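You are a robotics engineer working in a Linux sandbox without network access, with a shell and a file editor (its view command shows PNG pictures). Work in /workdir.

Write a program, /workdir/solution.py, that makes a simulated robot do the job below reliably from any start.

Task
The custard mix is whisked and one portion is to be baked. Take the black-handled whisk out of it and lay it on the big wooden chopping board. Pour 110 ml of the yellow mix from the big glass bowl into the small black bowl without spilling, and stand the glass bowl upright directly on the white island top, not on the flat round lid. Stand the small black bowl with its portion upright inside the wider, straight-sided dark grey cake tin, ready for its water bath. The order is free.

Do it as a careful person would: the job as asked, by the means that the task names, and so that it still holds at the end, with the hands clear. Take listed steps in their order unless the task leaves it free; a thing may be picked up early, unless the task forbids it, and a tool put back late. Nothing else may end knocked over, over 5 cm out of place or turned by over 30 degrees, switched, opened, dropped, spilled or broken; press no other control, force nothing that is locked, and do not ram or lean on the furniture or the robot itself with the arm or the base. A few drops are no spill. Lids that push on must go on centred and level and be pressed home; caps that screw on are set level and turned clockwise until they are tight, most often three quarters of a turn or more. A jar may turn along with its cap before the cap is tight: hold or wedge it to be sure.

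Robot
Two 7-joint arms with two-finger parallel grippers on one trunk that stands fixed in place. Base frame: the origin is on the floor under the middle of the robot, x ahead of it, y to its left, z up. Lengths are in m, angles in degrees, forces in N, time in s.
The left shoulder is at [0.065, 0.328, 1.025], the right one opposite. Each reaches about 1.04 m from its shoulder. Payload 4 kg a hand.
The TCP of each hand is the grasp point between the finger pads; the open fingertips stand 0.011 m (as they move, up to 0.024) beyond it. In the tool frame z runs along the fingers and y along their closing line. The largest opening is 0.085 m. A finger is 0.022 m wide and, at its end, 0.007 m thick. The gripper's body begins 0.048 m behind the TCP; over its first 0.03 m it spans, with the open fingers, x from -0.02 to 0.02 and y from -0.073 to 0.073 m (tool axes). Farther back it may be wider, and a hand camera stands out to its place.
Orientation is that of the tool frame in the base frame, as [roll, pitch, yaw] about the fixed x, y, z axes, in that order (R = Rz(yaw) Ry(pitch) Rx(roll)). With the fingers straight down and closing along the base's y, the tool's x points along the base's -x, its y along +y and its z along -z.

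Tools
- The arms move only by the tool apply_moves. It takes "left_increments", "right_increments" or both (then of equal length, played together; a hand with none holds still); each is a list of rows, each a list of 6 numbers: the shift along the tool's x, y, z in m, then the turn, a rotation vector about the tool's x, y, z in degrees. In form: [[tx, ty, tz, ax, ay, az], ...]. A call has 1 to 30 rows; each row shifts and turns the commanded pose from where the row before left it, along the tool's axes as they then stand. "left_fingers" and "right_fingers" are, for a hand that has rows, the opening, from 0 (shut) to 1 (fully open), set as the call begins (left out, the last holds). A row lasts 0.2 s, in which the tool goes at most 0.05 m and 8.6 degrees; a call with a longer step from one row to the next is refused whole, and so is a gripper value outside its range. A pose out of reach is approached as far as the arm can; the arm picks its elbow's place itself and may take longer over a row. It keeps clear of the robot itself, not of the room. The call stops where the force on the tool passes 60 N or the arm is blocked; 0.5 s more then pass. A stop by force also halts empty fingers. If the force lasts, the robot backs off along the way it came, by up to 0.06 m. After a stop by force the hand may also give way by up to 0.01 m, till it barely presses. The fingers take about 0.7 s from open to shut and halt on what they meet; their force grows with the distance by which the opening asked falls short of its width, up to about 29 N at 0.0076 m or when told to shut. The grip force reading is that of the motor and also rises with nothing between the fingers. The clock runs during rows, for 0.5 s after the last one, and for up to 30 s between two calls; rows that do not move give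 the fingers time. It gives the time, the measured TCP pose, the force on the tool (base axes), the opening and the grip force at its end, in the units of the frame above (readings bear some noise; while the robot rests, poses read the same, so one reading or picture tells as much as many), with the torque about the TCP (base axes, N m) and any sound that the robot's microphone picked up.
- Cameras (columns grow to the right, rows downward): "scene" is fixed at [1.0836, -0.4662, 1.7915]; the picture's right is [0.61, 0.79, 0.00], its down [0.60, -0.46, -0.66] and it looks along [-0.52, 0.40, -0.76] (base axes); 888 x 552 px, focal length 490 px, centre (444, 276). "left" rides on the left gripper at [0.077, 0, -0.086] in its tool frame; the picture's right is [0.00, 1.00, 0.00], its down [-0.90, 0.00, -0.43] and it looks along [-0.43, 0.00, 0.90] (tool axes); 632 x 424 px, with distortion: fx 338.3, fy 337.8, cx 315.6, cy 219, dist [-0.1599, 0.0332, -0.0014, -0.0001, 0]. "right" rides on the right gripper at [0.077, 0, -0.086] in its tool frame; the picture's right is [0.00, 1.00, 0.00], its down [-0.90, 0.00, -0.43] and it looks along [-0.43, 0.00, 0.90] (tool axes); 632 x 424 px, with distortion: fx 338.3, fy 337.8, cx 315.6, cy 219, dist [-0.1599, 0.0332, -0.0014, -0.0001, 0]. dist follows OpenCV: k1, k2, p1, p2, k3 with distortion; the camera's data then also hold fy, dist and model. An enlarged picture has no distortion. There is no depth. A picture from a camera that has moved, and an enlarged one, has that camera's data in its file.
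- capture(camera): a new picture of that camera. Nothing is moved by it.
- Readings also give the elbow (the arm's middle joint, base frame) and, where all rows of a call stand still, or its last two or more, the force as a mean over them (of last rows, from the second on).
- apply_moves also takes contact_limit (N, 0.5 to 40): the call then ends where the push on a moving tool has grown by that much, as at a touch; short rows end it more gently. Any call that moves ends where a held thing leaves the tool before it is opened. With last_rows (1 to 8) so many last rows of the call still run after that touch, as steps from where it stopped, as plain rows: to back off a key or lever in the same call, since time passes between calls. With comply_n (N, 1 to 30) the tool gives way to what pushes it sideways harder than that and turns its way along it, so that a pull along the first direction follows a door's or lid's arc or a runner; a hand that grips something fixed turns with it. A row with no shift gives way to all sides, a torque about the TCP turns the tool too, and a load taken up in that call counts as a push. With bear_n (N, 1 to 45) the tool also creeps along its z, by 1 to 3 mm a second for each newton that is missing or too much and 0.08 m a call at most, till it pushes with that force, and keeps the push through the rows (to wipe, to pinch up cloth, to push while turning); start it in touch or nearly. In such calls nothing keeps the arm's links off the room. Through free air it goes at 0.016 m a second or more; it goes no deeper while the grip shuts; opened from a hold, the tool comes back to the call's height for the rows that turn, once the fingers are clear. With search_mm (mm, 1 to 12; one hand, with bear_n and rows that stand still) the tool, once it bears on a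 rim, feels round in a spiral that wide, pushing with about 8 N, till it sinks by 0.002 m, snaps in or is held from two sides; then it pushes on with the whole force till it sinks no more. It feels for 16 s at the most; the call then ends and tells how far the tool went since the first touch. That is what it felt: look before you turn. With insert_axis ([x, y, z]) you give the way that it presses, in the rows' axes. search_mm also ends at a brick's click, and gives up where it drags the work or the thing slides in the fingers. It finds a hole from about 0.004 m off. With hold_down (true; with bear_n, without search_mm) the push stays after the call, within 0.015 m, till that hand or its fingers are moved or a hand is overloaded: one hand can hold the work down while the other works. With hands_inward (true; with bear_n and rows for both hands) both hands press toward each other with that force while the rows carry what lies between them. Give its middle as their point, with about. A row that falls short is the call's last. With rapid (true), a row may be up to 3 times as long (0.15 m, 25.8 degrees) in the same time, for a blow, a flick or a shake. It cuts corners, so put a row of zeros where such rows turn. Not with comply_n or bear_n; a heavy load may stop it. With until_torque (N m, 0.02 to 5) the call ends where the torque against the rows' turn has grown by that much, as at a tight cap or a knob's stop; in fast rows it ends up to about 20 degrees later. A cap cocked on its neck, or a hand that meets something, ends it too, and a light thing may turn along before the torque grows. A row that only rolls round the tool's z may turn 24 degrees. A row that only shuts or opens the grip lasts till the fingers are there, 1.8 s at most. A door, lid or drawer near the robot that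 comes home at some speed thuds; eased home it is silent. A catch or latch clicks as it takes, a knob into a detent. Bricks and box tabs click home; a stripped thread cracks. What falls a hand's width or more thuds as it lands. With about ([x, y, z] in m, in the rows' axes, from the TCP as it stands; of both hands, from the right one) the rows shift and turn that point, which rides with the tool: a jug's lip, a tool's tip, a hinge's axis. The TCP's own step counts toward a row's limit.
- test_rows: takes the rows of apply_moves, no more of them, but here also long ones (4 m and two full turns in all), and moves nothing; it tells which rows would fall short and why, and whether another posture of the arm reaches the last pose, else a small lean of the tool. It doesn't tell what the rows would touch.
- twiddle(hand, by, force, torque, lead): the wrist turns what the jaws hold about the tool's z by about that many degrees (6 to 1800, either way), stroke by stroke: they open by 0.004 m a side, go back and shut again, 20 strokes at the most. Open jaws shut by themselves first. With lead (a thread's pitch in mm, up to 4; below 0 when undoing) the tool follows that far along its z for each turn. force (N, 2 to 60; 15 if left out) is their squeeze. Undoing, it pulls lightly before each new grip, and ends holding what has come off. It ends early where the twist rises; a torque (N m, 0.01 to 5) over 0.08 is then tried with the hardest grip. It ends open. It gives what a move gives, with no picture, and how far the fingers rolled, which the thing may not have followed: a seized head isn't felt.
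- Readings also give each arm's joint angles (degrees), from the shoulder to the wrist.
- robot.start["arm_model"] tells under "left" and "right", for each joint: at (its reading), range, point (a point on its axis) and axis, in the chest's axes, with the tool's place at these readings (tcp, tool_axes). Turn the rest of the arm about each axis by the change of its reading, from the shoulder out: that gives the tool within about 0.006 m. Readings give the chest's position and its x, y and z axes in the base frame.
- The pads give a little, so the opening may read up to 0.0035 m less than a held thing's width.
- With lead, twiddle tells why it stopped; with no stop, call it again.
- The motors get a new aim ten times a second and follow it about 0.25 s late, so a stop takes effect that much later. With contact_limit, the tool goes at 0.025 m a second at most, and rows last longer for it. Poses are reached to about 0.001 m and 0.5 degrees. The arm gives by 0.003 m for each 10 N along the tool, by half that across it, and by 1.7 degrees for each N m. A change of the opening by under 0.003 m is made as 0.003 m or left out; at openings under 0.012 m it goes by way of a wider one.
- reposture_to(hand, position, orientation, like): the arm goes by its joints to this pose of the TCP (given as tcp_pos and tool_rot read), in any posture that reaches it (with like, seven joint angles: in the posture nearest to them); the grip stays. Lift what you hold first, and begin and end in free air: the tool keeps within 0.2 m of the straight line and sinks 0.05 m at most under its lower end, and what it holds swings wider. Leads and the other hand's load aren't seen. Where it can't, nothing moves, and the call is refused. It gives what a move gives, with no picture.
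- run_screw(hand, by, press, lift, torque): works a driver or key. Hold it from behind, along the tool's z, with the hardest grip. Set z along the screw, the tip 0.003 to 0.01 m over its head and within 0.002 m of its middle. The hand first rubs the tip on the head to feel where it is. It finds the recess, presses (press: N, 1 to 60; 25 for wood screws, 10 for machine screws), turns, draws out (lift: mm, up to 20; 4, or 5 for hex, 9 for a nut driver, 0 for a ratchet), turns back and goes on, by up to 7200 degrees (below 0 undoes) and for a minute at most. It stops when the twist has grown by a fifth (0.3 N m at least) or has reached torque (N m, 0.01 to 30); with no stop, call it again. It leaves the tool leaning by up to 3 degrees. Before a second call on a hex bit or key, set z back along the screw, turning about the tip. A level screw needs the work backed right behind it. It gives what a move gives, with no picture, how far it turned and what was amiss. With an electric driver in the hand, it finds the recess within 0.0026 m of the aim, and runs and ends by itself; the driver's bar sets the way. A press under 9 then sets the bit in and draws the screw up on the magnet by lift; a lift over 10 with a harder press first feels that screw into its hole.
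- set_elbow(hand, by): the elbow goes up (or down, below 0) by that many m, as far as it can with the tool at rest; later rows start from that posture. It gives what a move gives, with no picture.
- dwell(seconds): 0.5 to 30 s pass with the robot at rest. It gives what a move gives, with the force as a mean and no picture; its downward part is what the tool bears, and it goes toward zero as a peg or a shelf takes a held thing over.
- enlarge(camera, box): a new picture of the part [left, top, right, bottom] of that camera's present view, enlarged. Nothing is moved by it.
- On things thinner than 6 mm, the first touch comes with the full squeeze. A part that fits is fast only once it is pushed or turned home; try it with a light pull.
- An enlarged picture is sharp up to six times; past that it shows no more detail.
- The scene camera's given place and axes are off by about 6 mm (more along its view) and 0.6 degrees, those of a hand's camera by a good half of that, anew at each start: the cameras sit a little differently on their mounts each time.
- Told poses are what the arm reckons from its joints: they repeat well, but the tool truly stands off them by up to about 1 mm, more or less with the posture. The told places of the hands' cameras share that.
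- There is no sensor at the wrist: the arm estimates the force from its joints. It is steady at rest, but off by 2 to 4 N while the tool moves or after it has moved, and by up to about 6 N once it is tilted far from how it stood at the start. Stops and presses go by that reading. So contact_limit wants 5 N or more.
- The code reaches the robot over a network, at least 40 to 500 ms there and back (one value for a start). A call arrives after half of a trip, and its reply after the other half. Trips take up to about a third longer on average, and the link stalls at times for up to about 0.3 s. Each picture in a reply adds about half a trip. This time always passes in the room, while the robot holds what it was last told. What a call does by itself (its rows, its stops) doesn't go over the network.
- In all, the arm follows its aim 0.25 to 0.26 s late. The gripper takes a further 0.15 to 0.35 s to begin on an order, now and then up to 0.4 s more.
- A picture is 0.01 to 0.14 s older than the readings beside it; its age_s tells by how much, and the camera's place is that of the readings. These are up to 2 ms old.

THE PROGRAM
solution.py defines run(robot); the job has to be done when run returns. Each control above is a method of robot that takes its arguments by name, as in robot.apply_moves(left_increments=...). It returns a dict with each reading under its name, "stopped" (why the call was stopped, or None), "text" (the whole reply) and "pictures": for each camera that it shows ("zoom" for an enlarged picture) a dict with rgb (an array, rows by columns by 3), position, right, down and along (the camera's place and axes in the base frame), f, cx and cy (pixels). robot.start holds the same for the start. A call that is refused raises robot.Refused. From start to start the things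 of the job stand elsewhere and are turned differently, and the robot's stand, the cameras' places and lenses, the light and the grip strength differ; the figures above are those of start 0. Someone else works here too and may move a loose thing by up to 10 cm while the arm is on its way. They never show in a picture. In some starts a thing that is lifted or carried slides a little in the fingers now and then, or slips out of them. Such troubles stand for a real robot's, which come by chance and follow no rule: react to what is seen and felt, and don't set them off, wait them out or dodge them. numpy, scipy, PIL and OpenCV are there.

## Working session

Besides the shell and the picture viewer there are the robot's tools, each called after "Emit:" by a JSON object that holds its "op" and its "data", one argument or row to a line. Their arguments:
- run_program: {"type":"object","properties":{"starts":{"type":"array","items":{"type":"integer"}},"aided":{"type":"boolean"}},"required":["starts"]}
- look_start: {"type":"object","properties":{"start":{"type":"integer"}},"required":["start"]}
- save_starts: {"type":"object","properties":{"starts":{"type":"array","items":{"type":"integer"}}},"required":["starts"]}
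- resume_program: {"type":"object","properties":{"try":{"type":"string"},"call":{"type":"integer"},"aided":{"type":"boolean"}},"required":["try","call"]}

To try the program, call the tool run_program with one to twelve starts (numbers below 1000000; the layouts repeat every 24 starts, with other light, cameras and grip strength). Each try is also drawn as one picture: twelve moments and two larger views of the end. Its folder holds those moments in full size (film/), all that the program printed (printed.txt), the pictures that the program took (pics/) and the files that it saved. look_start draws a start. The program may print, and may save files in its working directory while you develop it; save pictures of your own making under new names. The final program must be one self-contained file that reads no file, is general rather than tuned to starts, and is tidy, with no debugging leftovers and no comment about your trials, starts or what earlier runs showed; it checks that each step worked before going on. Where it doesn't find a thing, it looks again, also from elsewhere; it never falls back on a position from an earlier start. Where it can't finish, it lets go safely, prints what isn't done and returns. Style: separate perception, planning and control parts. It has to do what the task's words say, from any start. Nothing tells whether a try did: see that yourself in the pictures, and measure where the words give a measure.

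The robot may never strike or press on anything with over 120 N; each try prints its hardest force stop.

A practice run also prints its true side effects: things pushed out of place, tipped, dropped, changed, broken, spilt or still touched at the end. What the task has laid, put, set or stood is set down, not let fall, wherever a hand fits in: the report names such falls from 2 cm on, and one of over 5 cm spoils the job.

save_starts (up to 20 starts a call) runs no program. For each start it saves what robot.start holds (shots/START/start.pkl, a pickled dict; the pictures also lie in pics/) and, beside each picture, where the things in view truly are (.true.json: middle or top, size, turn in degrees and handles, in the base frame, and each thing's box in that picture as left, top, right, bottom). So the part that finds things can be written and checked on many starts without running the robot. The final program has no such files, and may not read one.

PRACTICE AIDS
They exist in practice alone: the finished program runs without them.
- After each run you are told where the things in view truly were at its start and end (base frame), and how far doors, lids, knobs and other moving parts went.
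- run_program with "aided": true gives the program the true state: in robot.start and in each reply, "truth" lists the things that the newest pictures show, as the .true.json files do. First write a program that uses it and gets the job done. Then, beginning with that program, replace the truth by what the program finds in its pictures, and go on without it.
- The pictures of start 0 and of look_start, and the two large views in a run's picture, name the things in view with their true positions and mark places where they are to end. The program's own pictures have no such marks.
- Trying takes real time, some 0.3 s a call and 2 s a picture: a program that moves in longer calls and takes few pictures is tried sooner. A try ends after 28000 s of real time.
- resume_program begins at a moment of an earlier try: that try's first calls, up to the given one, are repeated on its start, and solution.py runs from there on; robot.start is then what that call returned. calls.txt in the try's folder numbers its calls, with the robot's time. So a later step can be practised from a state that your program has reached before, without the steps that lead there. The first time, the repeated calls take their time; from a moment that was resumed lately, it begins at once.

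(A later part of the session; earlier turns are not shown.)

```bash
cd /workdir && sed -n 760,1200p solution.py
```

```text
        distance = max(0.24, (TRAVEL + mount[2] - target[2]) / -sight[2])
        pose = pose_of(target - distance * sight - mount, axes)
        if arm.reaches([pose]):
            return pose
    return None


def survey_points(arm):
    """Points to look at, one after the other, to see all of an arm's side of the island."""
    side = np.sign(arm.shoulder[1])
    return [np.array([x, side * y, TOP + 0.05]) for x, y in
            ((0.5, 0.3), (0.68, 0.34), (0.66, 0.1), (0.5, 0.05), (0.85, 0.15), (0.55, 0.5))]


# ---- the whisk -----------------------------------------------------------------------

def over_board(board, points):
    return np.all(np.abs(carried(np.linalg.inv(board), points)[..., :2]) < np.array(BOARD_SIZE) / 2)


def lies_on(board, handle, axis):
    return over_board(board, handle + np.outer([-0.035, 0.2], axis)) and abs(handle[2] - BOARD_TOP - 0.015) < 0.025


def whisk_grip(arm, handle, axis, board, glass):
    """Pose of the fingers astride the handle, a little toward the wires; None if out of reach."""
    point = handle + 0.02 * axis + 0.004 * UP
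    beneath = BOARD_TOP if over_board(board, point) else TOP
    if level_distance(point, glass) < BEAD + 0.025 and point[2] > BOARD_TOP + 0.04:
        beneath = rim_frame(GLASS, glass)[2, 3]
    point[2] = max(point[2], beneath + 0.026)
    facing = axis if axis @ radial(0.5 * arm.bearing(point)) > 0 else -axis
    rising = np.degrees(np.arcsin(max(facing[2], 0.0)))
    for lean in rising + np.array([0.0, 10.0, -10.0, 20.0, 30.0]):
        pose = pose_of(point, leaning(azimuth_of(facing), lean))
        if arm.reaches([shifted(pose, 0.06 * UP), pose]):
            return pose
    return None


def whisk_lift(grip, axis, glass):
    """Path that raises the whisk and brings it just past level, since it droops in the fingers.

    Out of the custard it first goes toward the middle of the bowl, and rests there to drain.
    """
    slope = np.degrees(np.arcsin(-axis[2]))
    place, ahead = np.append(grip[:2, 3], WHISK_CARRY), radial(azimuth_of(axis))
    in_custard = slope > 10.0 and level_distance(place + 0.15 * ahead, glass) < BEAD
    if in_custard:
        place = place + np.clip((glass - place) @ ahead - 0.095, 0.0, 0.045) * ahead
    raised = pose_of(place, turn(np.cross(ahead, UP) * (slope + 4.0)) @ grip[:3, :3])
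    halfway = pose_of(place, blend(grip, raised, 0.45)[:3, :3])
    return straight(grip, halfway, 0.01, 4.0) + [halfway] * 12 * int(in_custard) + straight(halfway, raised, 0.01, 4.0)


def whisk_lay(arm, axes, axis, board):
    """Pose of the hand that lays the whisk slantwise across the middle of the board; or None."""
    for slant in (55.0, 40.0, 75.0):
        headings = azimuth_of(board[:3, 0]) + np.array([-slant, slant, 180.0 - slant, slant - 180.0])
        swings = (headings - azimuth_of(axis) + 180.0) % 360.0 - 180.0
        for swing in sorted(swings, key=lambda angle: abs(azimuth_of(turn(angle * UP) @ axes[:, 0]) + 20.0)):
            point = board[:3, 3] - (WHISK_MIDDLE - 0.02) * radial(azimuth_of(axis) + swing)
            pose = pose_of(point + 0.026 * UP, turn(swing * UP) @ axes)
            if arm.reaches([shifted(pose, (WHISK_CARRY - pose[2, 3]) * UP), pose]):
                return pose
    return None


# ---- the bowls -----------------------------------------------------------------------

def rim_grip(vessel, azimuth, lean):
    """Pose of a hand that pinches the wall at an azimuth, leaning along the rim; in the rim's frame."""
    pinch = PINCHES[vessel.name]
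    out, slope, lean = radial(azimuth), np.radians(pinch.slope), np.radians(lean)
    down = -UP * np.cos(slope) - out * np.sin(slope)
    ahead = np.cross(out, UP) * np.sign(azimuth)
    return pose_of(pinch.radius * out - pinch.depth * UP,
                   axes_from(down * np.cos(lean) + ahead * np.sin(lean), ahead))


def off_the_rim(vessel, rim, grip, distance=0.05):
    """The hand's pose drawn back along the wall until its fingertips are over the rim."""
    slope = np.radians(PINCHES[vessel.name].slope)
    back = UP * np.cos(slope) + unit(grip[:3, 3] * [1, 1, 0]) * np.sin(slope)
    return rim @ shifted(grip, distance * back)


# The bowl hangs balanced between these two pinches.
GLASS_GRIPS = {"left": rim_grip(GLASS, 87.0, 45.0), "right": rim_grip(GLASS, -87.0, 45.0)}


def can_hold_glass(arms, rims):
    """Whether both hands can hold the glass bowl in these poses, clear of the robot itself."""
    columns = [np.zeros(3), *(arm.shoulder for arm in arms.values())]
    return (min(level_distance(rim[:3, 3], column) for rim in rims for column in columns) > 0.21
            and all(arms[hand].reaches([rim @ GLASS_GRIPS[hand] for rim in rims]) for hand in HANDS))


def glass_heading(arms, foot):
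    """Which way the hands face when they take up or put down the glass bowl there; or None."""
    for heading in (0.0, 15.0, -15.0, 30.0, -30.0):
        if can_hold_glass(arms, [rim_frame(GLASS, foot + rise * UP, heading) for rise in (CARRY - TOP, 0.0)]):
            return heading
    return None


def pouring_pose(bowl, heading, tilt):
    """Pose of the glass bowl's rim when its lip is over the black bowl that has this foot point."""
    axes = tipped(heading, tilt)
    front = np.insert(GLASS.outside - [0.0, rim_of(GLASS)[1]], 1, 0.0, axis=1) @ axes.T
    middle = bowl - LIP_SHORT * radial(heading) - front[-1]
    middle[2] = bowl[2] + rim_of(BLACK)[1] + BELLY_GAP - front[:, 2].min()
    return pose_of(middle, axes)


def pouring_heading(arms, bowl, steepest):
    """Which way to pour into the black bowl, tipping up to the given tilt; or None."""
    for heading in (0.0, 15.0, 30.0, -15.0, 45.0, -30.0, 60.0):
        if can_hold_glass(arms, [pouring_pose(bowl, heading, tilt) for tilt in (15.0, 28.0, steepest)]):
            return heading
    return None


def black_bowl_heading(arms, grips, foot, neighbours=()):
    """Which way the hands face when they take up or put down the black bowl there; or None."""
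    facing = np.mean([0.5 * arms[hand].bearing(foot) for hand in grips])
    for heading in facing + np.array([0.0, 12.0, -12.0, 25.0, -25.0, 50.0, -50.0]):
        high, low = (rim_frame(BLACK, np.append(foot[:2], height), heading) for height in (CARRY, foot[2]))
        free = all(level_distance((low @ grip)[:3, 3], place) > rim_of(vessel)[0] + 0.04
                   for grip in grips.values() for vessel, place in neighbours)
        if free and all(arms[hand].reaches([high @ grip, low @ grip]) for hand, grip in grips.items()):
            return heading
    return None


def black_bowl_ways(arms, start, goal, neighbours):
    """Grips that can move the black bowl between two foot points, with the heading at the start.

    Two hands are steadier, so they come first. The far hand reaches farther the more it leans.
    """
    near, far = sorted(HANDS, key=lambda hand: level_distance(arms[hand].shoulder, (start + goal) / 2))
    side = np.sign(arms[near].shoulder[1])
    pairs = [{near: rim_grip(BLACK, 72.0 * side, 20.0), far: rim_grip(BLACK, -72.0 * side, lean)}
             for lean in (35.0, 45.0, 51.0, 57.0)]
    singles = [{hand: rim_grip(BLACK, 90.0 * outward, lean)} for hand, outer in ((near, side), (far, -side))
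               for lean, outward in ((25.0, outer), (25.0, -outer), (12.0, outer), (32.0, outer), (0.0, outer))]

    def ways(choices):
        for grips in choices:
            heading = black_bowl_heading(arms, grips, start, neighbours)
            if heading is not None and black_bowl_heading(arms, grips, goal) is not None:
                yield grips, heading

    return chain(islice(ways(pairs), 1), ways(singles))


def free_spots(places, room, board, keep_off, near):
    """Places on the island top with room to spare, the best first; keep_off lists (point, distance)."""
    off_board = np.abs(carried(np.linalg.inv(board), places)[..., :2]) - np.array(BOARD_SIZE) / 2
    room = np.minimum(room, np.linalg.norm(np.maximum(off_board, 0.0), axis=-1) - 0.115)
    for point, distance in keep_off:
        room = np.minimum(room, level_distance(places, point) - distance)
    merit = np.where(room > 0.0, np.minimum(room, 0.03) + 0.05 * (1.0 - level_distance(places, near)), 0.0)
    for _ in range(40):
        place, best = best_of(places, merit)
        if best <= 0.0:
            return
        merit[level_distance(places, place) < 0.025] = 0.0
        yield place


# ---- the pour ------------------------------------------------------------------------

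TILTS = np.arange(5.0, 66.0)
CAPACITIES = np.array([volume_below(GLASS, -GLASS.inside[-1, 0] * np.sin(np.radians(tilt)), tilt)
                       for tilt in TILTS])


def brimming_tilt(volume):
    """The tilt at which so much custard stands level with the lip of the glass bowl."""
    return float(np.interp(-volume, -CAPACITIES, TILTS))


class Flow:
    """How custard runs over the lip. Many guesses at the fill and the runniness are weighed by the levels seen."""

    STEP = 0.1                    # s
    DELAY, LAG = 0.8, 1.0         # s until the custard lands, and s in which it spreads to the far wall
    RATE = 0.23                   # share of what stands over the lip that runs in a second
    CLING = 61.0                  # ml that stand over the lip without running
    BRISK, LAST = 48.0, 23.0      # ml that may be about to run: at most, and as the portion is reached

    def __init__(self, fill, poured, time, tilt):
        errors, factors = (grid.ravel() for grid in np.meshgrid(np.arange(-170.0, 150.0, 1.5), [-1, -0.5, 0, 0.5, 1]))
        self.fills, self.rates = fill - self.CLING + errors, self.RATE * 2.0 ** factors
        self.doubt = 4.0 * np.log1p((errors / 75.0) ** 2) + (factors / 0.5) ** 2
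        self.before = poured
        self.tilts, self.levels = [(time, tilt)], []

    def tipped(self, begin, end, tilt):
        self.tilts += [(begin, self.tilts[-1][1]), (end, tilt)]

    def saw(self, time, volume):
        """Note a level; none to be seen means that the floor is still bare, unless it was covered before."""
        if volume is not None or max([self.before, *(level or 0.0 for _, level in self.levels)]) < 30.0:
            self.levels.append((time, volume))

    def guesses(self, time):
        """For each guess: what it has in the black bowl or on the way by then, and how badly it fits."""
        times = np.arange(self.tilts[0][0], time + self.STEP, self.STEP)
        rooms = np.interp(np.interp(times, *np.transpose(self.tilts)), TILTS, CAPACITIES)
        gone, shown = np.zeros(len(self.fills)), [np.zeros(len(self.fills))]
        for room in rooms:
            gone += self.STEP * self.rates * np.maximum(self.fills - gone - room, 0.0)
            shown.append(shown[-1] + (gone - shown[-1]) * self.STEP / self.LAG)
        cost = self.doubt.copy()
        for moment, volume in self.levels:
            expected = self.before + shown[np.searchsorted(times, moment - self.DELAY)]
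            if volume is None:
                miss = np.maximum(expected - 24.0, 0.0) / 4.0
            else:
                miss = (volume + 0.25 * max(0.0, 60.0 - volume) - expected) / (3.0 + 0.15 * max(0.0, 60.0 - volume))
            cost += np.exp((moment - time) / 10.0) * 4.0 * (np.sqrt(1.0 + miss ** 2 / 2.0) - 1.0)
        return self.before + gone, cost - cost.min()

    def poured(self, time):
        """What will be in the black bowl if the flow is cut at that time."""
        poured, cost = self.guesses(time)
        return float(np.average(poured, weights=np.exp(-cost / 2.0)))

    def wanted_tilt(self, time):
        """A tilt for that time that pours neither too fast nor too much, even by the fullest likely guess."""
        poured, cost = self.guesses(time)
        fullest = np.argmax(np.where(cost < 2.0, self.fills, 0.0))
        aim = min(poured[fullest] + self.BRISK, PORTION + self.LAST)
        return brimming_tilt(self.fills[fullest] + self.before - aim)

# ======================================================================================
# Control: moving the robot and checking each step
# ======================================================================================

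FELL_SHORT = "a pose was out of reach"

# Where to look for a whisk that has left the fingers, reckoned from the hand.
AROUND = [(0.0, 0.0), (-0.06, 0.0), (-0.12, 0.0), (0.06, 0.0), (-0.18, 0.0), (-0.03, -0.2), (-0.03, 0.2), (0.12, 0.0)]


class Body:
    """The robot's hands and cameras, with the pose last asked of each hand."""

    def __init__(self, robot):
        self.robot, self.state = robot, robot.start
        self.computed, self.pictures, self.trips = process_time(), 0, [0.2]
        self.arms = {hand: Arm(robot.start, hand) for hand in HANDS}
        self.aim = {hand: self.tool(hand) for hand in HANDS}
        self.first_tools, self.mount_errors = dict(self.aim), {hand: np.zeros(3) for hand in HANDS}
        self.first_views = {camera: self.view_of(camera, picture)
                            for camera, picture in robot.start["pictures"].items()}

    @property
    def trip(self):
        """How long a call takes there and back."""
        return float(np.median(self.trips))

    @property
    def time(self):
        """The robot's time now, reckoned on from its last reading."""
        return self.state["time_s"] + process_time() - self.computed + self.trip * (0.5 + 1.5 * self.pictures)

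    def note(self, state, lasted=None):
        """Keep a call's readings; one that lasted a known time also tells how long the network takes."""
        if lasted is not None:
            lost = state["time_s"] - self.state["time_s"] - lasted - (process_time() - self.computed)
            self.trips.append(max(0.04, lost / (1.0 + 1.5 * self.pictures)))
        self.state, self.computed, self.pictures = state, process_time(), 0

    def tool(self, hand):
        axes = Rotation.from_euler("xyz", self.state[f"{hand}_tool_rot"], degrees=True).as_matrix()
        return pose_of(self.state[f"{hand}_tcp_pos"], axes)

    def width(self, hand):
        return self.state[f"{hand}_grip_width"]

    def view_of(self, camera, picture, covers=()):
        if camera not in HANDS:
            return View(picture, covers)
        tool = self.tool(camera)
        return View(picture, [*finger_corners(tool, self.width(camera)), *covers],
                    tool[:3, :3] @ self.mount_errors[camera])

    def calibrate(self, hand, seen, true):
        """Correct the place of a hand's camera by where it sees a point whose true place is known."""
        self.mount_errors[hand] = self.mount_errors[hand] + self.tool(hand)[:3, :3].T @ (true - seen)

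    def view(self, camera, covers=(), box=None):
        """A new picture, or an enlarged part of one."""
        reply = self.robot.capture(camera=camera) if box is None else self.robot.enlarge(camera=camera, box=box)
        self.pictures += 1
        return self.view_of(camera, reply["pictures"][camera if box is None else "zoom"], covers)

    def box_around(self, hand, points):
        """The part of a hand camera's picture in which these points now lie."""
        view = self.first_views[hand]
        pixels = view.project(carried(self.first_tools[hand] @ np.linalg.inv(self.tool(hand)), points))
        low = np.clip(pixels.min(0), 0, view.size - 60)
        high = np.clip(pixels.max(0), low + 60, view.size)
        return [int(value) for value in (*low, *high)]

    def play(self, paths, opening=None, **options):
        """Run the hands through lists of poses, a row for each; returns why they stopped short, or None."""
        count = max(len(path) for path in paths.values())
        for first in range(0, count, 30):
            call = dict(options)
            for hand, path in paths.items():
                poses = [self.aim[hand], *(path[min(k, len(path) - 1)] for k in range(first, min(count, first + 30)))]
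                steps = [np.linalg.inv(a) @ b for a, b in zip(poses, poses[1:])]
                call[f"{hand}_increments"] = [[*step[:3, 3].tolist(), *turn_vector(step[:3, :3]).tolist()]
                                              for step in steps]
                if opening is not None:
                    call[f"{hand}_fingers"] = opening
                self.aim[hand] = poses[-1]
            try:
                self.note(self.robot.apply_moves(**call), None if options else 0.2 * (len(poses) - 1) + 0.5)
                gaps = np.array([pose_gap(self.aim[hand], self.tool(hand)) for hand in paths])
                reason = self.state["stopped"] or (FELL_SHORT if np.any(gaps > [0.012, 6.0]) else None)
            except self.robot.Refused as refusal:
                self.wait(0.5)
                reason = str(refusal)
            if reason:
                self.aim.update({hand: self.tool(hand) for hand in paths})
                return reason
        return None

    def move(self, goals, stride=0.04, **options):
        """Move the hands straight to their goals; returns why they stopped short, or None."""
        return self.play({hand: straight(self.aim[hand], goal, stride) for hand, goal in goals.items()}, **options)

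    def travel(self, goals, opening=None):
        """Bring empty hands to their goals over everything on the island; tells whether they arrived."""
        self.aim.update({hand: self.tool(hand) for hand in goals})
        return not self.play({hand: overhead(self.aim[hand], goal) for hand, goal in goals.items()}, opening)

    def set_fingers(self, hands, opening):
        self.play({hand: [self.aim[hand]] * 5 for hand in hands}, opening)

    def wait(self, seconds):
        self.note(self.robot.dwell(seconds=seconds))

    def stand_by(self, hands=HANDS):
        """Bring empty hands to their stations, in the posture that all plans start from."""
        for hand in hands:
            goal, here = station(self.arms[hand]), self.tool(hand)
            posture = np.degrees(self.arms[hand].solve(goal))
            distance, angle = pose_gap(here, goal)
            if distance > 0.01:
                self.travel({hand: goal if angle < 100.0 else pose_of(goal[:3, 3], here[:3, :3])})
            if np.abs(posture - self.state[f"{hand}_joint angles"]).max() > 20.0:
                angles = Rotation.from_matrix(goal[:3, :3]).as_euler("xyz", degrees=True)
                with suppress(self.robot.Refused):
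                    self.note(self.robot.reposture_to(hand=hand, position=goal[:3, 3].tolist(),
                                                      orientation=angles.tolist(), like=posture.tolist()))
                self.aim[hand] = self.tool(hand)

    def look(self, hand, target):
        """A view down at a point from an empty hand; None if the hand can't get there."""
        pose = viewpoint(self.arms[hand], target)
        return self.view(hand) if pose is not None and self.travel({hand: pose}, 0.0) else None


class Hold:
    """A bowl that one hand or both pinch by its rim."""

    def __init__(self, body, vessel, hands, rim):
        self.body, self.vessel, self.hands = body, vessel, list(hands)
        self.origin, self.stands, self.grips = rim, True, {}
        self.assume(rim)

    def assume(self, rim):
        """Take this for the present pose of the rim."""
        self.grips = {hand: np.linalg.inv(rim) @ self.body.aim[hand] for hand in self.hands}

    @property
    def rim(self):
        hand = self.hands[0]
        return self.body.aim[hand] @ np.linalg.inv(self.grips[hand])

    @property
    def pinching(self):
        """The hands that still have the wall between their fingers."""
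        return [hand for hand in self.hands if self.body.width(hand) > PINCHES[self.vessel.name].thinnest]

    def view(self, camera, box=None):
        """A view past the held bowl."""
        return self.body.view(camera, [hull_of(self.vessel, self.rim)], box)

    def play(self, rims, **options):
        return self.body.play({hand: [rim @ grip for rim in rims] for hand, grip in self.grips.items()}, **options)

    def follow(self, rims, **options):
        """Move the bowl through poses of its rim; returns why it stopped short, or None."""
        self.stands = False
        reason = self.play(rims, **options) if self.pinching == self.hands else None
        if self.pinching != self.hands:
            raise Trouble(f"the {self.vessel.name} slipped from the fingers")
        return reason

    def carry(self, goal, stride=0.011):
        reason = self.follow(eased(self.rim, goal, stride))
        if reason == FELL_SHORT:
            reason = self.follow(eased(self.rim, goal, stride))
        if reason:
            raise Trouble(f"the {self.vessel.name} could not be carried on: {reason}")

    def hover(self, place, heading, stride=0.011):
        """Carry the bowl upright to high above a place."""
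        self.carry(rim_frame(self.vessel, np.append(place[:2], CARRY), heading), stride)

    def lift(self):
        """Raise the bowl from where it is to the height at which it is carried."""
        self.hover(self.rim[:3, 3], azimuth_of(self.rim[:3, 0]), 0.006)

    def sink(self, foot):
        """Lower the bowl until something bears it; returns how high that is over the foot point's height."""
        def height():
            return self.rim[2, 3] - rim_of(self.vessel)[1] - foot[2]

        for _ in range(2 if self.pinching == self.hands else 4):
            near = shifted(self.rim, -max(0.0, height() - 0.012) * UP)
            path = straight(self.rim, near, 0.005) + straight(near, shifted(near, -0.032 * UP), 0.002)
            self.play(path, contact_limit=3.0 + 3.0 * len(self.hands))
            if height() < 0.012:
                break
        self.stands = True
        return height()

    def lower(self, foot, heading):
        """Lower the hovering bowl until it stands; tells whether that was at the height of the foot point."""
        self.carry(rim_frame(self.vessel, foot + (0.08 if self.vessel is BLACK else 0.04) * UP, heading))
        return self.sink(foot) < 0.012

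    def release(self):
```

```bash
cd /workdir && sed -n 1200,1640p solution.py
```

```text
    def release(self):
        """Open the fingers and draw them back, though not before the bowl stands on something."""
        if self.pinching and not self.stands:
            self.sink(TOP * UP)
        rim = self.rim
        self.body.set_fingers(self.hands, PINCHES[self.vessel.name].release)
        self.body.move({hand: off_the_rim(self.vessel, rim, grip) for hand, grip in self.grips.items()}, 0.01)


class GlassHold(Hold):
    """The glass bowl between both hands, whose cameras tell how it sags or slides in the fingers."""

    def __init__(self, body, rim):
        super().__init__(body, GLASS, HANDS, rim)
        self.views, self.fill = {}, None

    @property
    def sunk(self):
        """How far the bowl has slid down in the fingers of either hand."""
        return max(grip[2, 3] - GLASS_GRIPS[hand][2, 3] for hand, grip in self.grips.items())

    def inspect(self):
        """Look how the bowl lies in the hands, and how much custard is in it; in doubt it is taken for fuller."""
        self.views = {hand: self.body.view(hand) for hand in HANDS}
        seen = find_held_glass(self.views, self.rim)
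        if seen is not None:
            self.assume(seen)
            fill = custard_in_glass(self.views, seen)
            if fill is not None:
                self.fill = max(fill, (self.fill or 0.0) - 60.0)


class Pour:
    """Tips the held glass bowl over the black bowl until the portion is in it."""

    def __init__(self, hold, bowl, poured):
        self.body, self.hold = hold.body, hold
        self.bowl, self.poured = bowl, poured
        self.heading, self.tilt, self.looks = 0.0, 0.0, 0

    def pose(self, tilt):
        return pouring_pose(self.bowl, self.heading, tilt)

    def line_up(self):
        """Bring the lip over the black bowl, tipped to a little short of pouring."""
        hold = self.hold
        if hold.fill is None:
            raise Trouble("the custard in the glass bowl can't be made out")
        self.heading = pouring_heading(self.body.arms, self.bowl, brimming_tilt(hold.fill - PORTION - 100.0))
        if self.heading is None:
            raise Trouble("the black bowl stands out of reach for pouring")
        for short, rise in ((10.0, 0.01), (4.0, 0.0)):
            hold.carry(shifted(self.pose(brimming_tilt(hold.fill) - short), rise * UP))
            hold.inspect()
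            seen = black_bowl_near(hold.views, self.bowl)
            if seen is None:
                raise Trouble("the black bowl is not under the lip")
            self.bowl = seen
        self.tilt = brimming_tilt(hold.fill) - 1.0
        hold.carry(self.pose(self.tilt))

    def sight(self, flow):
        """Read the level, through each hand's camera in turn; None if the black bowl is not where it was."""
        for _ in HANDS:
            self.looks += 1
            hand = HANDS[self.looks % 2]
            view = self.hold.view(hand, self.body.box_around(hand, hull_of(BLACK, rim_frame(BLACK, self.bowl), 0.02)))
            taken = self.body.time - self.body.trip - view.age
            sighting = custard_in_black_bowl(view, self.bowl)
            if sighting and level_distance(sighting.foot, self.bowl) < 0.018:
                flow.saw(taken, sighting.volume)
                return sighting
        return None

    def tip(self, flow, tilt, rows):
        path = [self.pose(angle) for angle in np.linspace(self.tilt, tilt, rows + 1)[1:]]
        reason = self.hold.follow(path)
        self.tilt = tilt
        reached = self.body.state["time_s"] - 0.25
        flow.tipped(reached - 0.2 * rows, reached, tilt)
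        return reason

    def stream(self, flow):
        """Pour until the portion is about to be reached; tells whether all went as planned."""
        deadline = self.body.time + 60.0
        while self.body.time < deadline:
            if self.sight(flow) is None:
                return False
            soon = self.body.time + self.body.trip + 0.6
            self.poured = flow.poured(soon)
            if self.poured > PORTION - 1.0:
                return True
            step = min(flow.wanted_tilt(soon + 0.6) - self.tilt, 2.0, 60.0 - self.tilt)
            time_to_tip = flow.poured(soon + self.body.trip + 1.2) < PORTION - 1.0
            if time_to_tip and not -0.3 < step < 0.12 and self.tip(flow, self.tilt + step, 2 if step < 1.0 else 4):
                return False
        return False

    def settle(self, flow):
        """Cut the flow, let the lip drain and the custard come to rest, and measure it."""
        self.tip(flow, self.tilt - 5.0, 3)
        self.body.wait(2.5)
        volumes = [sighting.volume for sighting in (self.sight(flow) for _ in HANDS) if sighting and sighting.volume]
        expected = flow.poured(self.body.time)
        self.poured = float(np.median([*volumes, expected])) if len(volumes) == 2 else max([*volumes, expected])

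    def run(self):
        """Pour, and top up if need be."""
        self.line_up()
        flow = Flow(self.hold.fill, self.poured, self.body.time, self.tilt)
        for _ in range(3):
            steady = self.stream(flow)
            self.settle(flow)
            if self.poured > PORTION - LEEWAY:
                return
            if not steady:
                raise Trouble("the pour was broken off")


class Job:
    """The steps of the job, and where the things were last seen."""

    def __init__(self, robot):
        self.body = Body(robot)
        self.finders = {GLASS.name: find_glass,
                        BLACK.name: lambda view, *where: find_dark_vessel(view, BLACK, *where),
                        TIN.name: lambda view, *where: find_dark_vessel(view, TIN, *where)}
        views = self.body.first_views
        self.places = {}
        for name, find in self.finders.items():
            cameras = ("left", "right", "scene") if name == BLACK.name else ("scene", "left", "right")
            self.places[name] = next((foot for foot in (find(views[camera]) for camera in cameras)
                                      if foot is not None), None)
        self.board = find_board(views["scene"])
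        self.lid, self.poured = None, 0.0

    # ---- finding things ----

    def search(self, what, guess, find):
        """Look for a thing where it is expected, then over the island with one hand and the other."""
        hands = HANDS if guess is None or guess[1] > 0.1 else HANDS[::-1]
        for hand, other in (hands, hands[::-1]):
            self.body.stand_by([other])
            expected = [] if guess is None else [np.append(guess[:2], TOP + 0.05)]
            for target in expected + survey_points(self.body.arms[hand]):
                view = self.body.look(hand, target)
                found = None if view is None else find(view, target, 0.18)
                if found is not None:
                    return found
        raise Trouble(f"the {what} was not found")

    def locate(self, vessel):
        self.places[vessel.name] = self.search(vessel.name, self.places[vessel.name], self.finders[vessel.name])
        return self.places[vessel.name]

    def locate_whisk(self, hand, targets):
        """Middle and direction of the whisk's handle, looked for from two sides at one point after the other."""
        for target in targets:
            views = [self.body.look(hand, target + [0.0, side, 0.0]) for side in (-0.06, 0.06)]
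            whisk = None if None in views else find_whisk(views, target[2])
            if whisk is not None:
                return whisk
        raise Trouble("the whisk was not found")

    # ---- the whisk ----

    def take_whisk(self, hand, handle, axis):
        """Grip the handle; returns the hand's pose, or None if the handle was not caught."""
        grip = whisk_grip(self.body.arms[hand], handle, axis, self.board, self.places[GLASS.name])
        if grip is None:
            raise Trouble("the whisk lies out of reach")
        above = shifted(grip, 0.055 * UP)
        if not self.body.travel({hand: above}, 0.75) or not handle_is_at(self.body.view(hand), handle, axis):
            return None
        self.body.move({hand: grip}, 0.01, contact_limit=8.0)
        if self.body.aim[hand][2, 3] < grip[2, 3] + 0.008:
            self.body.set_fingers([hand], 0.0)
            if self.holds_whisk(hand):
                return self.body.aim[hand]
            self.body.set_fingers([hand], 0.75)
        self.body.move({hand: above})
        return None

    def holds_whisk(self, hand):
        return 0.012 < self.body.width(hand) < 0.04

    def lay_whisk(self, hand, grip, axis):
        """Lift the gripped whisk, let it drain and lay it on the board; tells whether it was held to the end."""
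        body = self.body
        lift = whisk_lift(grip, axis, self.places[GLASS.name])
        goal = whisk_lay(body.arms[hand], lift[-1][:3, :3], axis, self.board)
        if goal is None:
            body.set_fingers([hand], 0.75)
            raise Trouble("the board lies out of reach")
        body.play({hand: lift})
        for _ in range(3):
            if not self.holds_whisk(hand) or body.move({hand: shifted(goal, (WHISK_CARRY - goal[2, 3]) * UP)}, 0.03):
                break
            board = find_board(body.view(hand), self.board[:3, 3], 0.12)
            if board is None or level_distance(board[:3, 3], self.board[:3, 3]) < 0.035:
                break
            goal, self.board = shifted(goal, board[:3, 3] - self.board[:3, 3]), board
        over = pose_of(np.append(body.aim[hand][:2, 3], goal[2, 3] + 0.025), goal[:3, :3])
        if self.holds_whisk(hand):
            body.move({hand: over}, 0.02)
        if not self.holds_whisk(hand):
            return False
        body.move({hand: shifted(over, -0.04 * UP)}, 0.003, contact_limit=6.0)
        body.set_fingers([hand], 0.6)
        body.move({hand: body.aim[hand] @ pose_of([0.0, 0.0, -0.07])}, 0.02)
        return True

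    def move_whisk(self):
        self.body.stand_by()
        self.board = self.search("chopping board", None if self.board is None else self.board[:3, 3], find_board)
        hand = "left" if self.board[1, 3] > 0.0 else "right"
        glass = self.places[GLASS.name]
        glass = self.locate(GLASS) if glass is None else glass
        targets = [glass + 0.16 * radial(azimuth) + 0.12 * UP for azimuth in (180.0, 120.0, 240.0, 60.0, 300.0, 0.0)]
        targets += [point + 0.02 * UP for point in survey_points(self.body.arms[hand])]
        likely, laid = [], False
        for tries_left in range(7, -1, -1):
            handle, axis = self.locate_whisk(hand, likely + targets)
            if lies_on(self.board, handle, axis) and (laid or tries_left < 2):
                return
            grip = self.take_whisk(hand, handle, axis) if tries_left else None
            if grip is not None:
                laid = self.lay_whisk(hand, grip, axis)
                below = np.append(self.body.tool(hand)[:2, 3], BOARD_TOP + 0.015)
                likely = [handle] if level_distance(below, handle) < 0.1 else []
                likely += [below + [x, y, 0.0] for x, y in AROUND]
        raise Trouble("the whisk could not be laid on the board")

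    # ---- the bowls ----

    def confirm(self, vessel, rim, hands):
        """Foot point of a standing bowl as the hands see it from over their grips; None if it has gone."""
        views = {hand: self.body.view(hand) for hand in hands}
        foot = rim[:3, 3] - rim_of(vessel)[1] * UP
        if vessel is BLACK:
            return black_bowl_near(views, foot)
        middles = rim_seen_by_each(views, rim)
        if middles is None:
            return None
        middle = np.mean(list(middles.values()), axis=0)
        for hand, seen in middles.items():
            self.body.calibrate(hand, seen, np.append(middle[:2], rim[2, 3]))
        return np.append(middle[:2], foot[2])

    def pinch(self, vessel, heading, grips):
        """Shut the fingers on a standing bowl's rim; returns the rim's pose, or None if it was not caught."""
        body, pinch = self.body, PINCHES[vessel.name]

        def above(rim):
            return {hand: off_the_rim(vessel, rim, grip) for hand, grip in grips.items()}

        for _ in range(3):
            expected = self.places[vessel.name]
            rim = rim_frame(vessel, expected, heading)
            foot = self.confirm(vessel, rim, grips) if body.travel(above(rim), pinch.opening) else None
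            if foot is None:
                return None
            self.places[vessel.name] = foot
            if level_distance(expected, foot) < 0.018:
                break
        else:
            return None
        rim = rim_frame(vessel, foot, heading)
        body.move(above(rim))
        if not body.move({hand: rim @ grip for hand, grip in grips.items()}, 0.01, contact_limit=8.0):
            body.set_fingers(grips, 0.0)
            if all(pinch.thinnest < body.width(hand) < 0.014 for hand in grips):
                return rim
            body.set_fingers(grips, pinch.opening)
        body.move(above(rim), 0.01)
        return None

    def take_glass(self):
        """Lift the glass bowl; if it slides in the fingers, it is stood back and gripped anew."""
        for tries_left in range(5, -1, -1):
            self.body.stand_by()
            heading = glass_heading(self.body.arms, self.locate(GLASS))
            if heading is None:
                raise Trouble("the glass bowl stands out of reach")
            rim = self.pinch(GLASS, heading, GLASS_GRIPS)
            if rim is None:
                continue
            self.lid = self.places[GLASS.name] if self.lid is None else self.lid
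            hold = GlassHold(self.body, rim)
            with suppress(Trouble):
                hold.lift()
                hold.inspect()
                if hold.sunk < 0.012 or tries_left < 3:
                    return hold
                hold.lower(self.places[GLASS.name], heading)
            hold.release()
        raise Trouble("the glass bowl could not be taken")

    def stand_glass(self, hold):
        """Stand the held glass bowl on a free part of the island top, or else back where it was."""
        home, facing = np.append(hold.origin[:2, 3], TOP), azimuth_of(hold.origin[:3, 0])
        keep_off = [(self.lid, LID_RADIUS + GLASS.outside[0, 0] + 0.018),
                    *((self.places[vessel.name], rim_of(vessel)[0] + 0.165) for vessel in (BLACK, TIN))]
        if tilt_of(hold.rim) > 10.0:
            hold.carry(shifted(hold.rim, 0.012 * UP))
        hold.hover(home, facing)
        hold.inspect()
        places, clearance = clearance_map([hold.view(camera) for camera in ("scene", *HANDS)])
        spots = free_spots(places, clearance - 0.065, self.board, keep_off, home)
        if level_distance(home, self.lid) > keep_off[0][1]:
            spots = chain([home], spots)
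        ways = ((spot, glass_heading(self.body.arms, spot)) for spot in spots)
        for spot, heading in chain(islice((way for way in ways if way[1] is not None), 3), [(home, facing)]):
            with suppress(Trouble):
                hold.lift()
                hold.hover(spot, heading)
                hold.inspect()
                if hold.lower(spot, heading):
                    self.places[GLASS.name] = spot
                    return

    @contextmanager
    def glass_in_hands(self):
        """Lift the glass bowl and, whatever happens meanwhile, stand it on the island top again."""
        hold = self.take_glass()
        try:
            yield hold
        finally:
            with suppress(Trouble):
                self.stand_glass(hold)
            hold.release()

    def set_black_bowl(self, hold, goal, track):
        """Lower the held black bowl onto a foot point; returns where it stands, or None if it is still held up."""
        for _ in range(3):
            heading = black_bowl_heading(self.body.arms, hold.grips, goal)
            if heading is None:
                break
            hold.lift()
            hold.hover(goal, heading)
            seen = track(hold) if track else None
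            if seen is not None and level_distance(seen, goal) > 0.008:
                goal = seen
            elif hold.lower(goal, heading):
                return goal
        return None

    def move_black_bowl(self, goal, attempt, track=None):
        """Stand the black bowl on a foot point, or else back where it was; track tells where that point now is."""
        start = self.locate(BLACK)
        neighbours = [(vessel, self.places[vessel.name]) for vessel in (GLASS, TIN)]
        ways = list(islice(black_bowl_ways(self.body.arms, start, goal, neighbours), 1 + attempt // 2))
        if not ways:
            raise Trouble("the black bowl stands out of reach")
        grips, heading = ways[-1]
        self.body.stand_by([hand for hand in HANDS if hand not in grips])
        rim = self.pinch(BLACK, heading, grips)
        if rim is None:
            return
        hold = Hold(self.body, BLACK, grips, rim)
        with suppress(Trouble):
            if self.set_black_bowl(hold, goal, track) is None:
                self.set_black_bowl(hold, self.places[BLACK.name], None)
        self.places[BLACK.name] = np.append(hold.rim[:2, 3], TOP)
        hold.release()

    def make_room_to_pour(self):
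        """Move the black bowl if the two hands could not pour into it where it stands."""
        def handy(foot):
            return pouring_heading(self.body.arms, foot, 40.0) is not None

        for attempt in range(4):
            bowl = self.locate(BLACK)
            if handy(bowl):
                return
            places, clearance = clearance_map([self.body.view(camera) for camera in ("scene", *HANDS)], bowl)
            keep_off = [(self.places[GLASS.name], LID_RADIUS + 0.07), (self.places[TIN.name], rim_of(TIN)[0] + 0.08)]
            spot = next(filter(handy, free_spots(places, clearance - 0.05, self.board, keep_off, bowl)), None)
            if spot is not None:
                self.move_black_bowl(spot, attempt)
        raise Trouble("there is no place to pour")

    def pour_portion(self):
        for tries_left in (2, 1, 0):
            self.locate(TIN)
            self.make_room_to_pour()
            try:
                with self.glass_in_hands() as hold:
                    pour = Pour(hold, self.places[BLACK.name], self.poured)
                    try:
                        pour.run()
                    finally:
                        self.poured, self.places[BLACK.name] = pour.poured, pour.bowl
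                return
            except Trouble:
                if self.poured > PORTION - LEEWAY:
                    return
                if not tries_left:
                    raise

    def check_glass(self):
        """See that the glass bowl stands clear of the lid, and move it if it does not."""
        for _ in range(3):
            if level_distance(self.locate(GLASS), self.lid) > LID_RADIUS + GLASS.outside[0, 0]:
                return
            with self.glass_in_hands():
                pass
        raise Trouble("no free place was found for the glass bowl")

    def stand_in_tin(self):
        def track(hold):
            now = find_dark_vessel(hold.view("scene"), TIN, tin)
            return None if now is None or before is None else floor + now - before

        for attempt in range(5):
            tin = self.locate(TIN)
            floor, before = tin + TIN.inside[0, 1] * UP, find_dark_vessel(self.body.view("scene"), TIN, tin)
            self.move_black_bowl(floor, attempt, track)
            if self.search(TIN.name, self.places[BLACK.name], portion_in_tin):
                return
        raise Trouble("the black bowl could not be stood in the cake tin")


def run(robot):
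    job = Job(robot)
    steps = [("the whisk is not on the board", job.move_whisk),
             ("the portion is not poured", job.pour_portion),
             ("the glass bowl does not stand on the island top", job.check_glass),
             ("the black bowl does not stand in the cake tin", job.stand_in_tin)]
    for index, (_, step) in enumerate(steps):
        try:
            step()
        except (Trouble, robot.Refused) as trouble:
            print(f"Stopped: {trouble}.")
            print("Not done:", "; ".join(undone for undone, _ in steps[index:]))
            break
    if job.poured > PORTION + 2.0 * LEEWAY:
        print(f"Not as asked: the portion is about {job.poured:.0f} ml.")
    job.body.stand_by()
```

```bash
cd /workdir && tail -c 200 src/2_planning.py | cat -A | tail -3; head -3 src/3_control.py; cat dev/build.sh; cat dev/t65.py; ls; ls runs* 2>/dev/null | tail -20
```

```text
  fullest = np.argmax(np.where(cost < 2.0, self.fills, 0.0))$
        aim = min(poured[fullest] + self.BRISK, PORTION + self.LAST)$
        return brimming_tilt(self.fills[fullest] + self.before - aim)$

# ======================================================================================
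# Control: moving the robot and checking each step
#!/bin/bash
# build.sh final | wet | dry
cd /workdir
cat src/0_head.py src/1_perception.py src/2_planning.py src/3_control.py > solution.py
if [ "$1" != final ]; then echo "_DRY = $([ "$1" = dry ] && echo True || echo False)" >> solution.py; cat dev/wrap.py >> solution.py; [ -n "$2" ] && cat "$2" >> solution.py; fi
python3 -c "import solution" && wc -l solution.py; rm -rf __pycache__
exec(open('dev/pt.py').read());exec(open('src/2_planning.py').read())
import re
TRUE=dict(zip(range(24,36),[120,112,115,122,111,123,123,116,119,119,118,116]))
def zoom(p,k=3):
    q=dict(p);q['rgb']=cv2.resize(p['rgb'],None,fx=k,fy=k,interpolation=cv2.INTER_CUBIC)
    for a in('f','fy'): q[a]=p[a]*k
    for a in('cx','cy'): q[a]=(p[a]+.5)*k-.5
    return q
for run,S in (('016',range(24,36)),('018',range(48,60))):
  for s in S:
    L=open(f'runs/{run}_start{s}/log.txt').read().split('\n')
    end=max(i for i,l in enumerate(L) if l.startswith('RESULT poured'));told=float(L[end].split()[2])
    first=next(i for i,l in enumerate(L) if i>end and 'spot_dark_vessel black' in l)
    ns=[(int(m[1]),m[2]) for l in L[first-1:first+22] for m in [re.match(r' *(\d+) +capture (left|right)',l)] if m][:3 if run=='018' else 2]
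    out=[]
    for n,h in ns:
        p,T,st=lv(f'{run}_start{s}',n);v=hv(zoom(p),st,h)
        foot=find_dark_vessel(hv(p,st,h),BLACK,np.array(T['black bowl']['centre']),.05)
        sg=foot is not None and custard_in_black_bowl(v,foot)
        out.append('%s %s'%(h[0],sg and sg.volume and round(sg.volume)))
    print(s,'true',TRUE.get(s),'told',round(told+(3.7 if run=='016' else 0)),out)
dev
pics
runs
shots
solution.py
src
start0
017_start2
017_start3
017_start4
017_start5
017_start6
017_start7
017_start8
017_start9
018_start48
018_start49
018_start50
018_start51
018_start52
018_start53
018_start54
018_start55
018_start56
018_start57
018_start58
018_start59
```

```bash
cd /workdir && echo >> src/2_planning.py && dev/build.sh final && grep -n -B3 "^# Control" solution.py && grep -n -B4 "^# Planning" solution.py && grep -n "truth\|open(\|pickle" solution.py; mkdir -p dev/src_019 && cp src/* dev/src_019/
```

```text
1639 solution.py
996-
997-
998-# ======================================================================================
999:# Control: moving the robot and checking each step
644-    return places, step * cv2.distanceTransform(padded, cv2.DIST_L2, 5)[1:-1, 1:-1]
645-
646-
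647-# ======================================================================================
648:# Planning: from places to poses of the hands, and from levels to tilts
```

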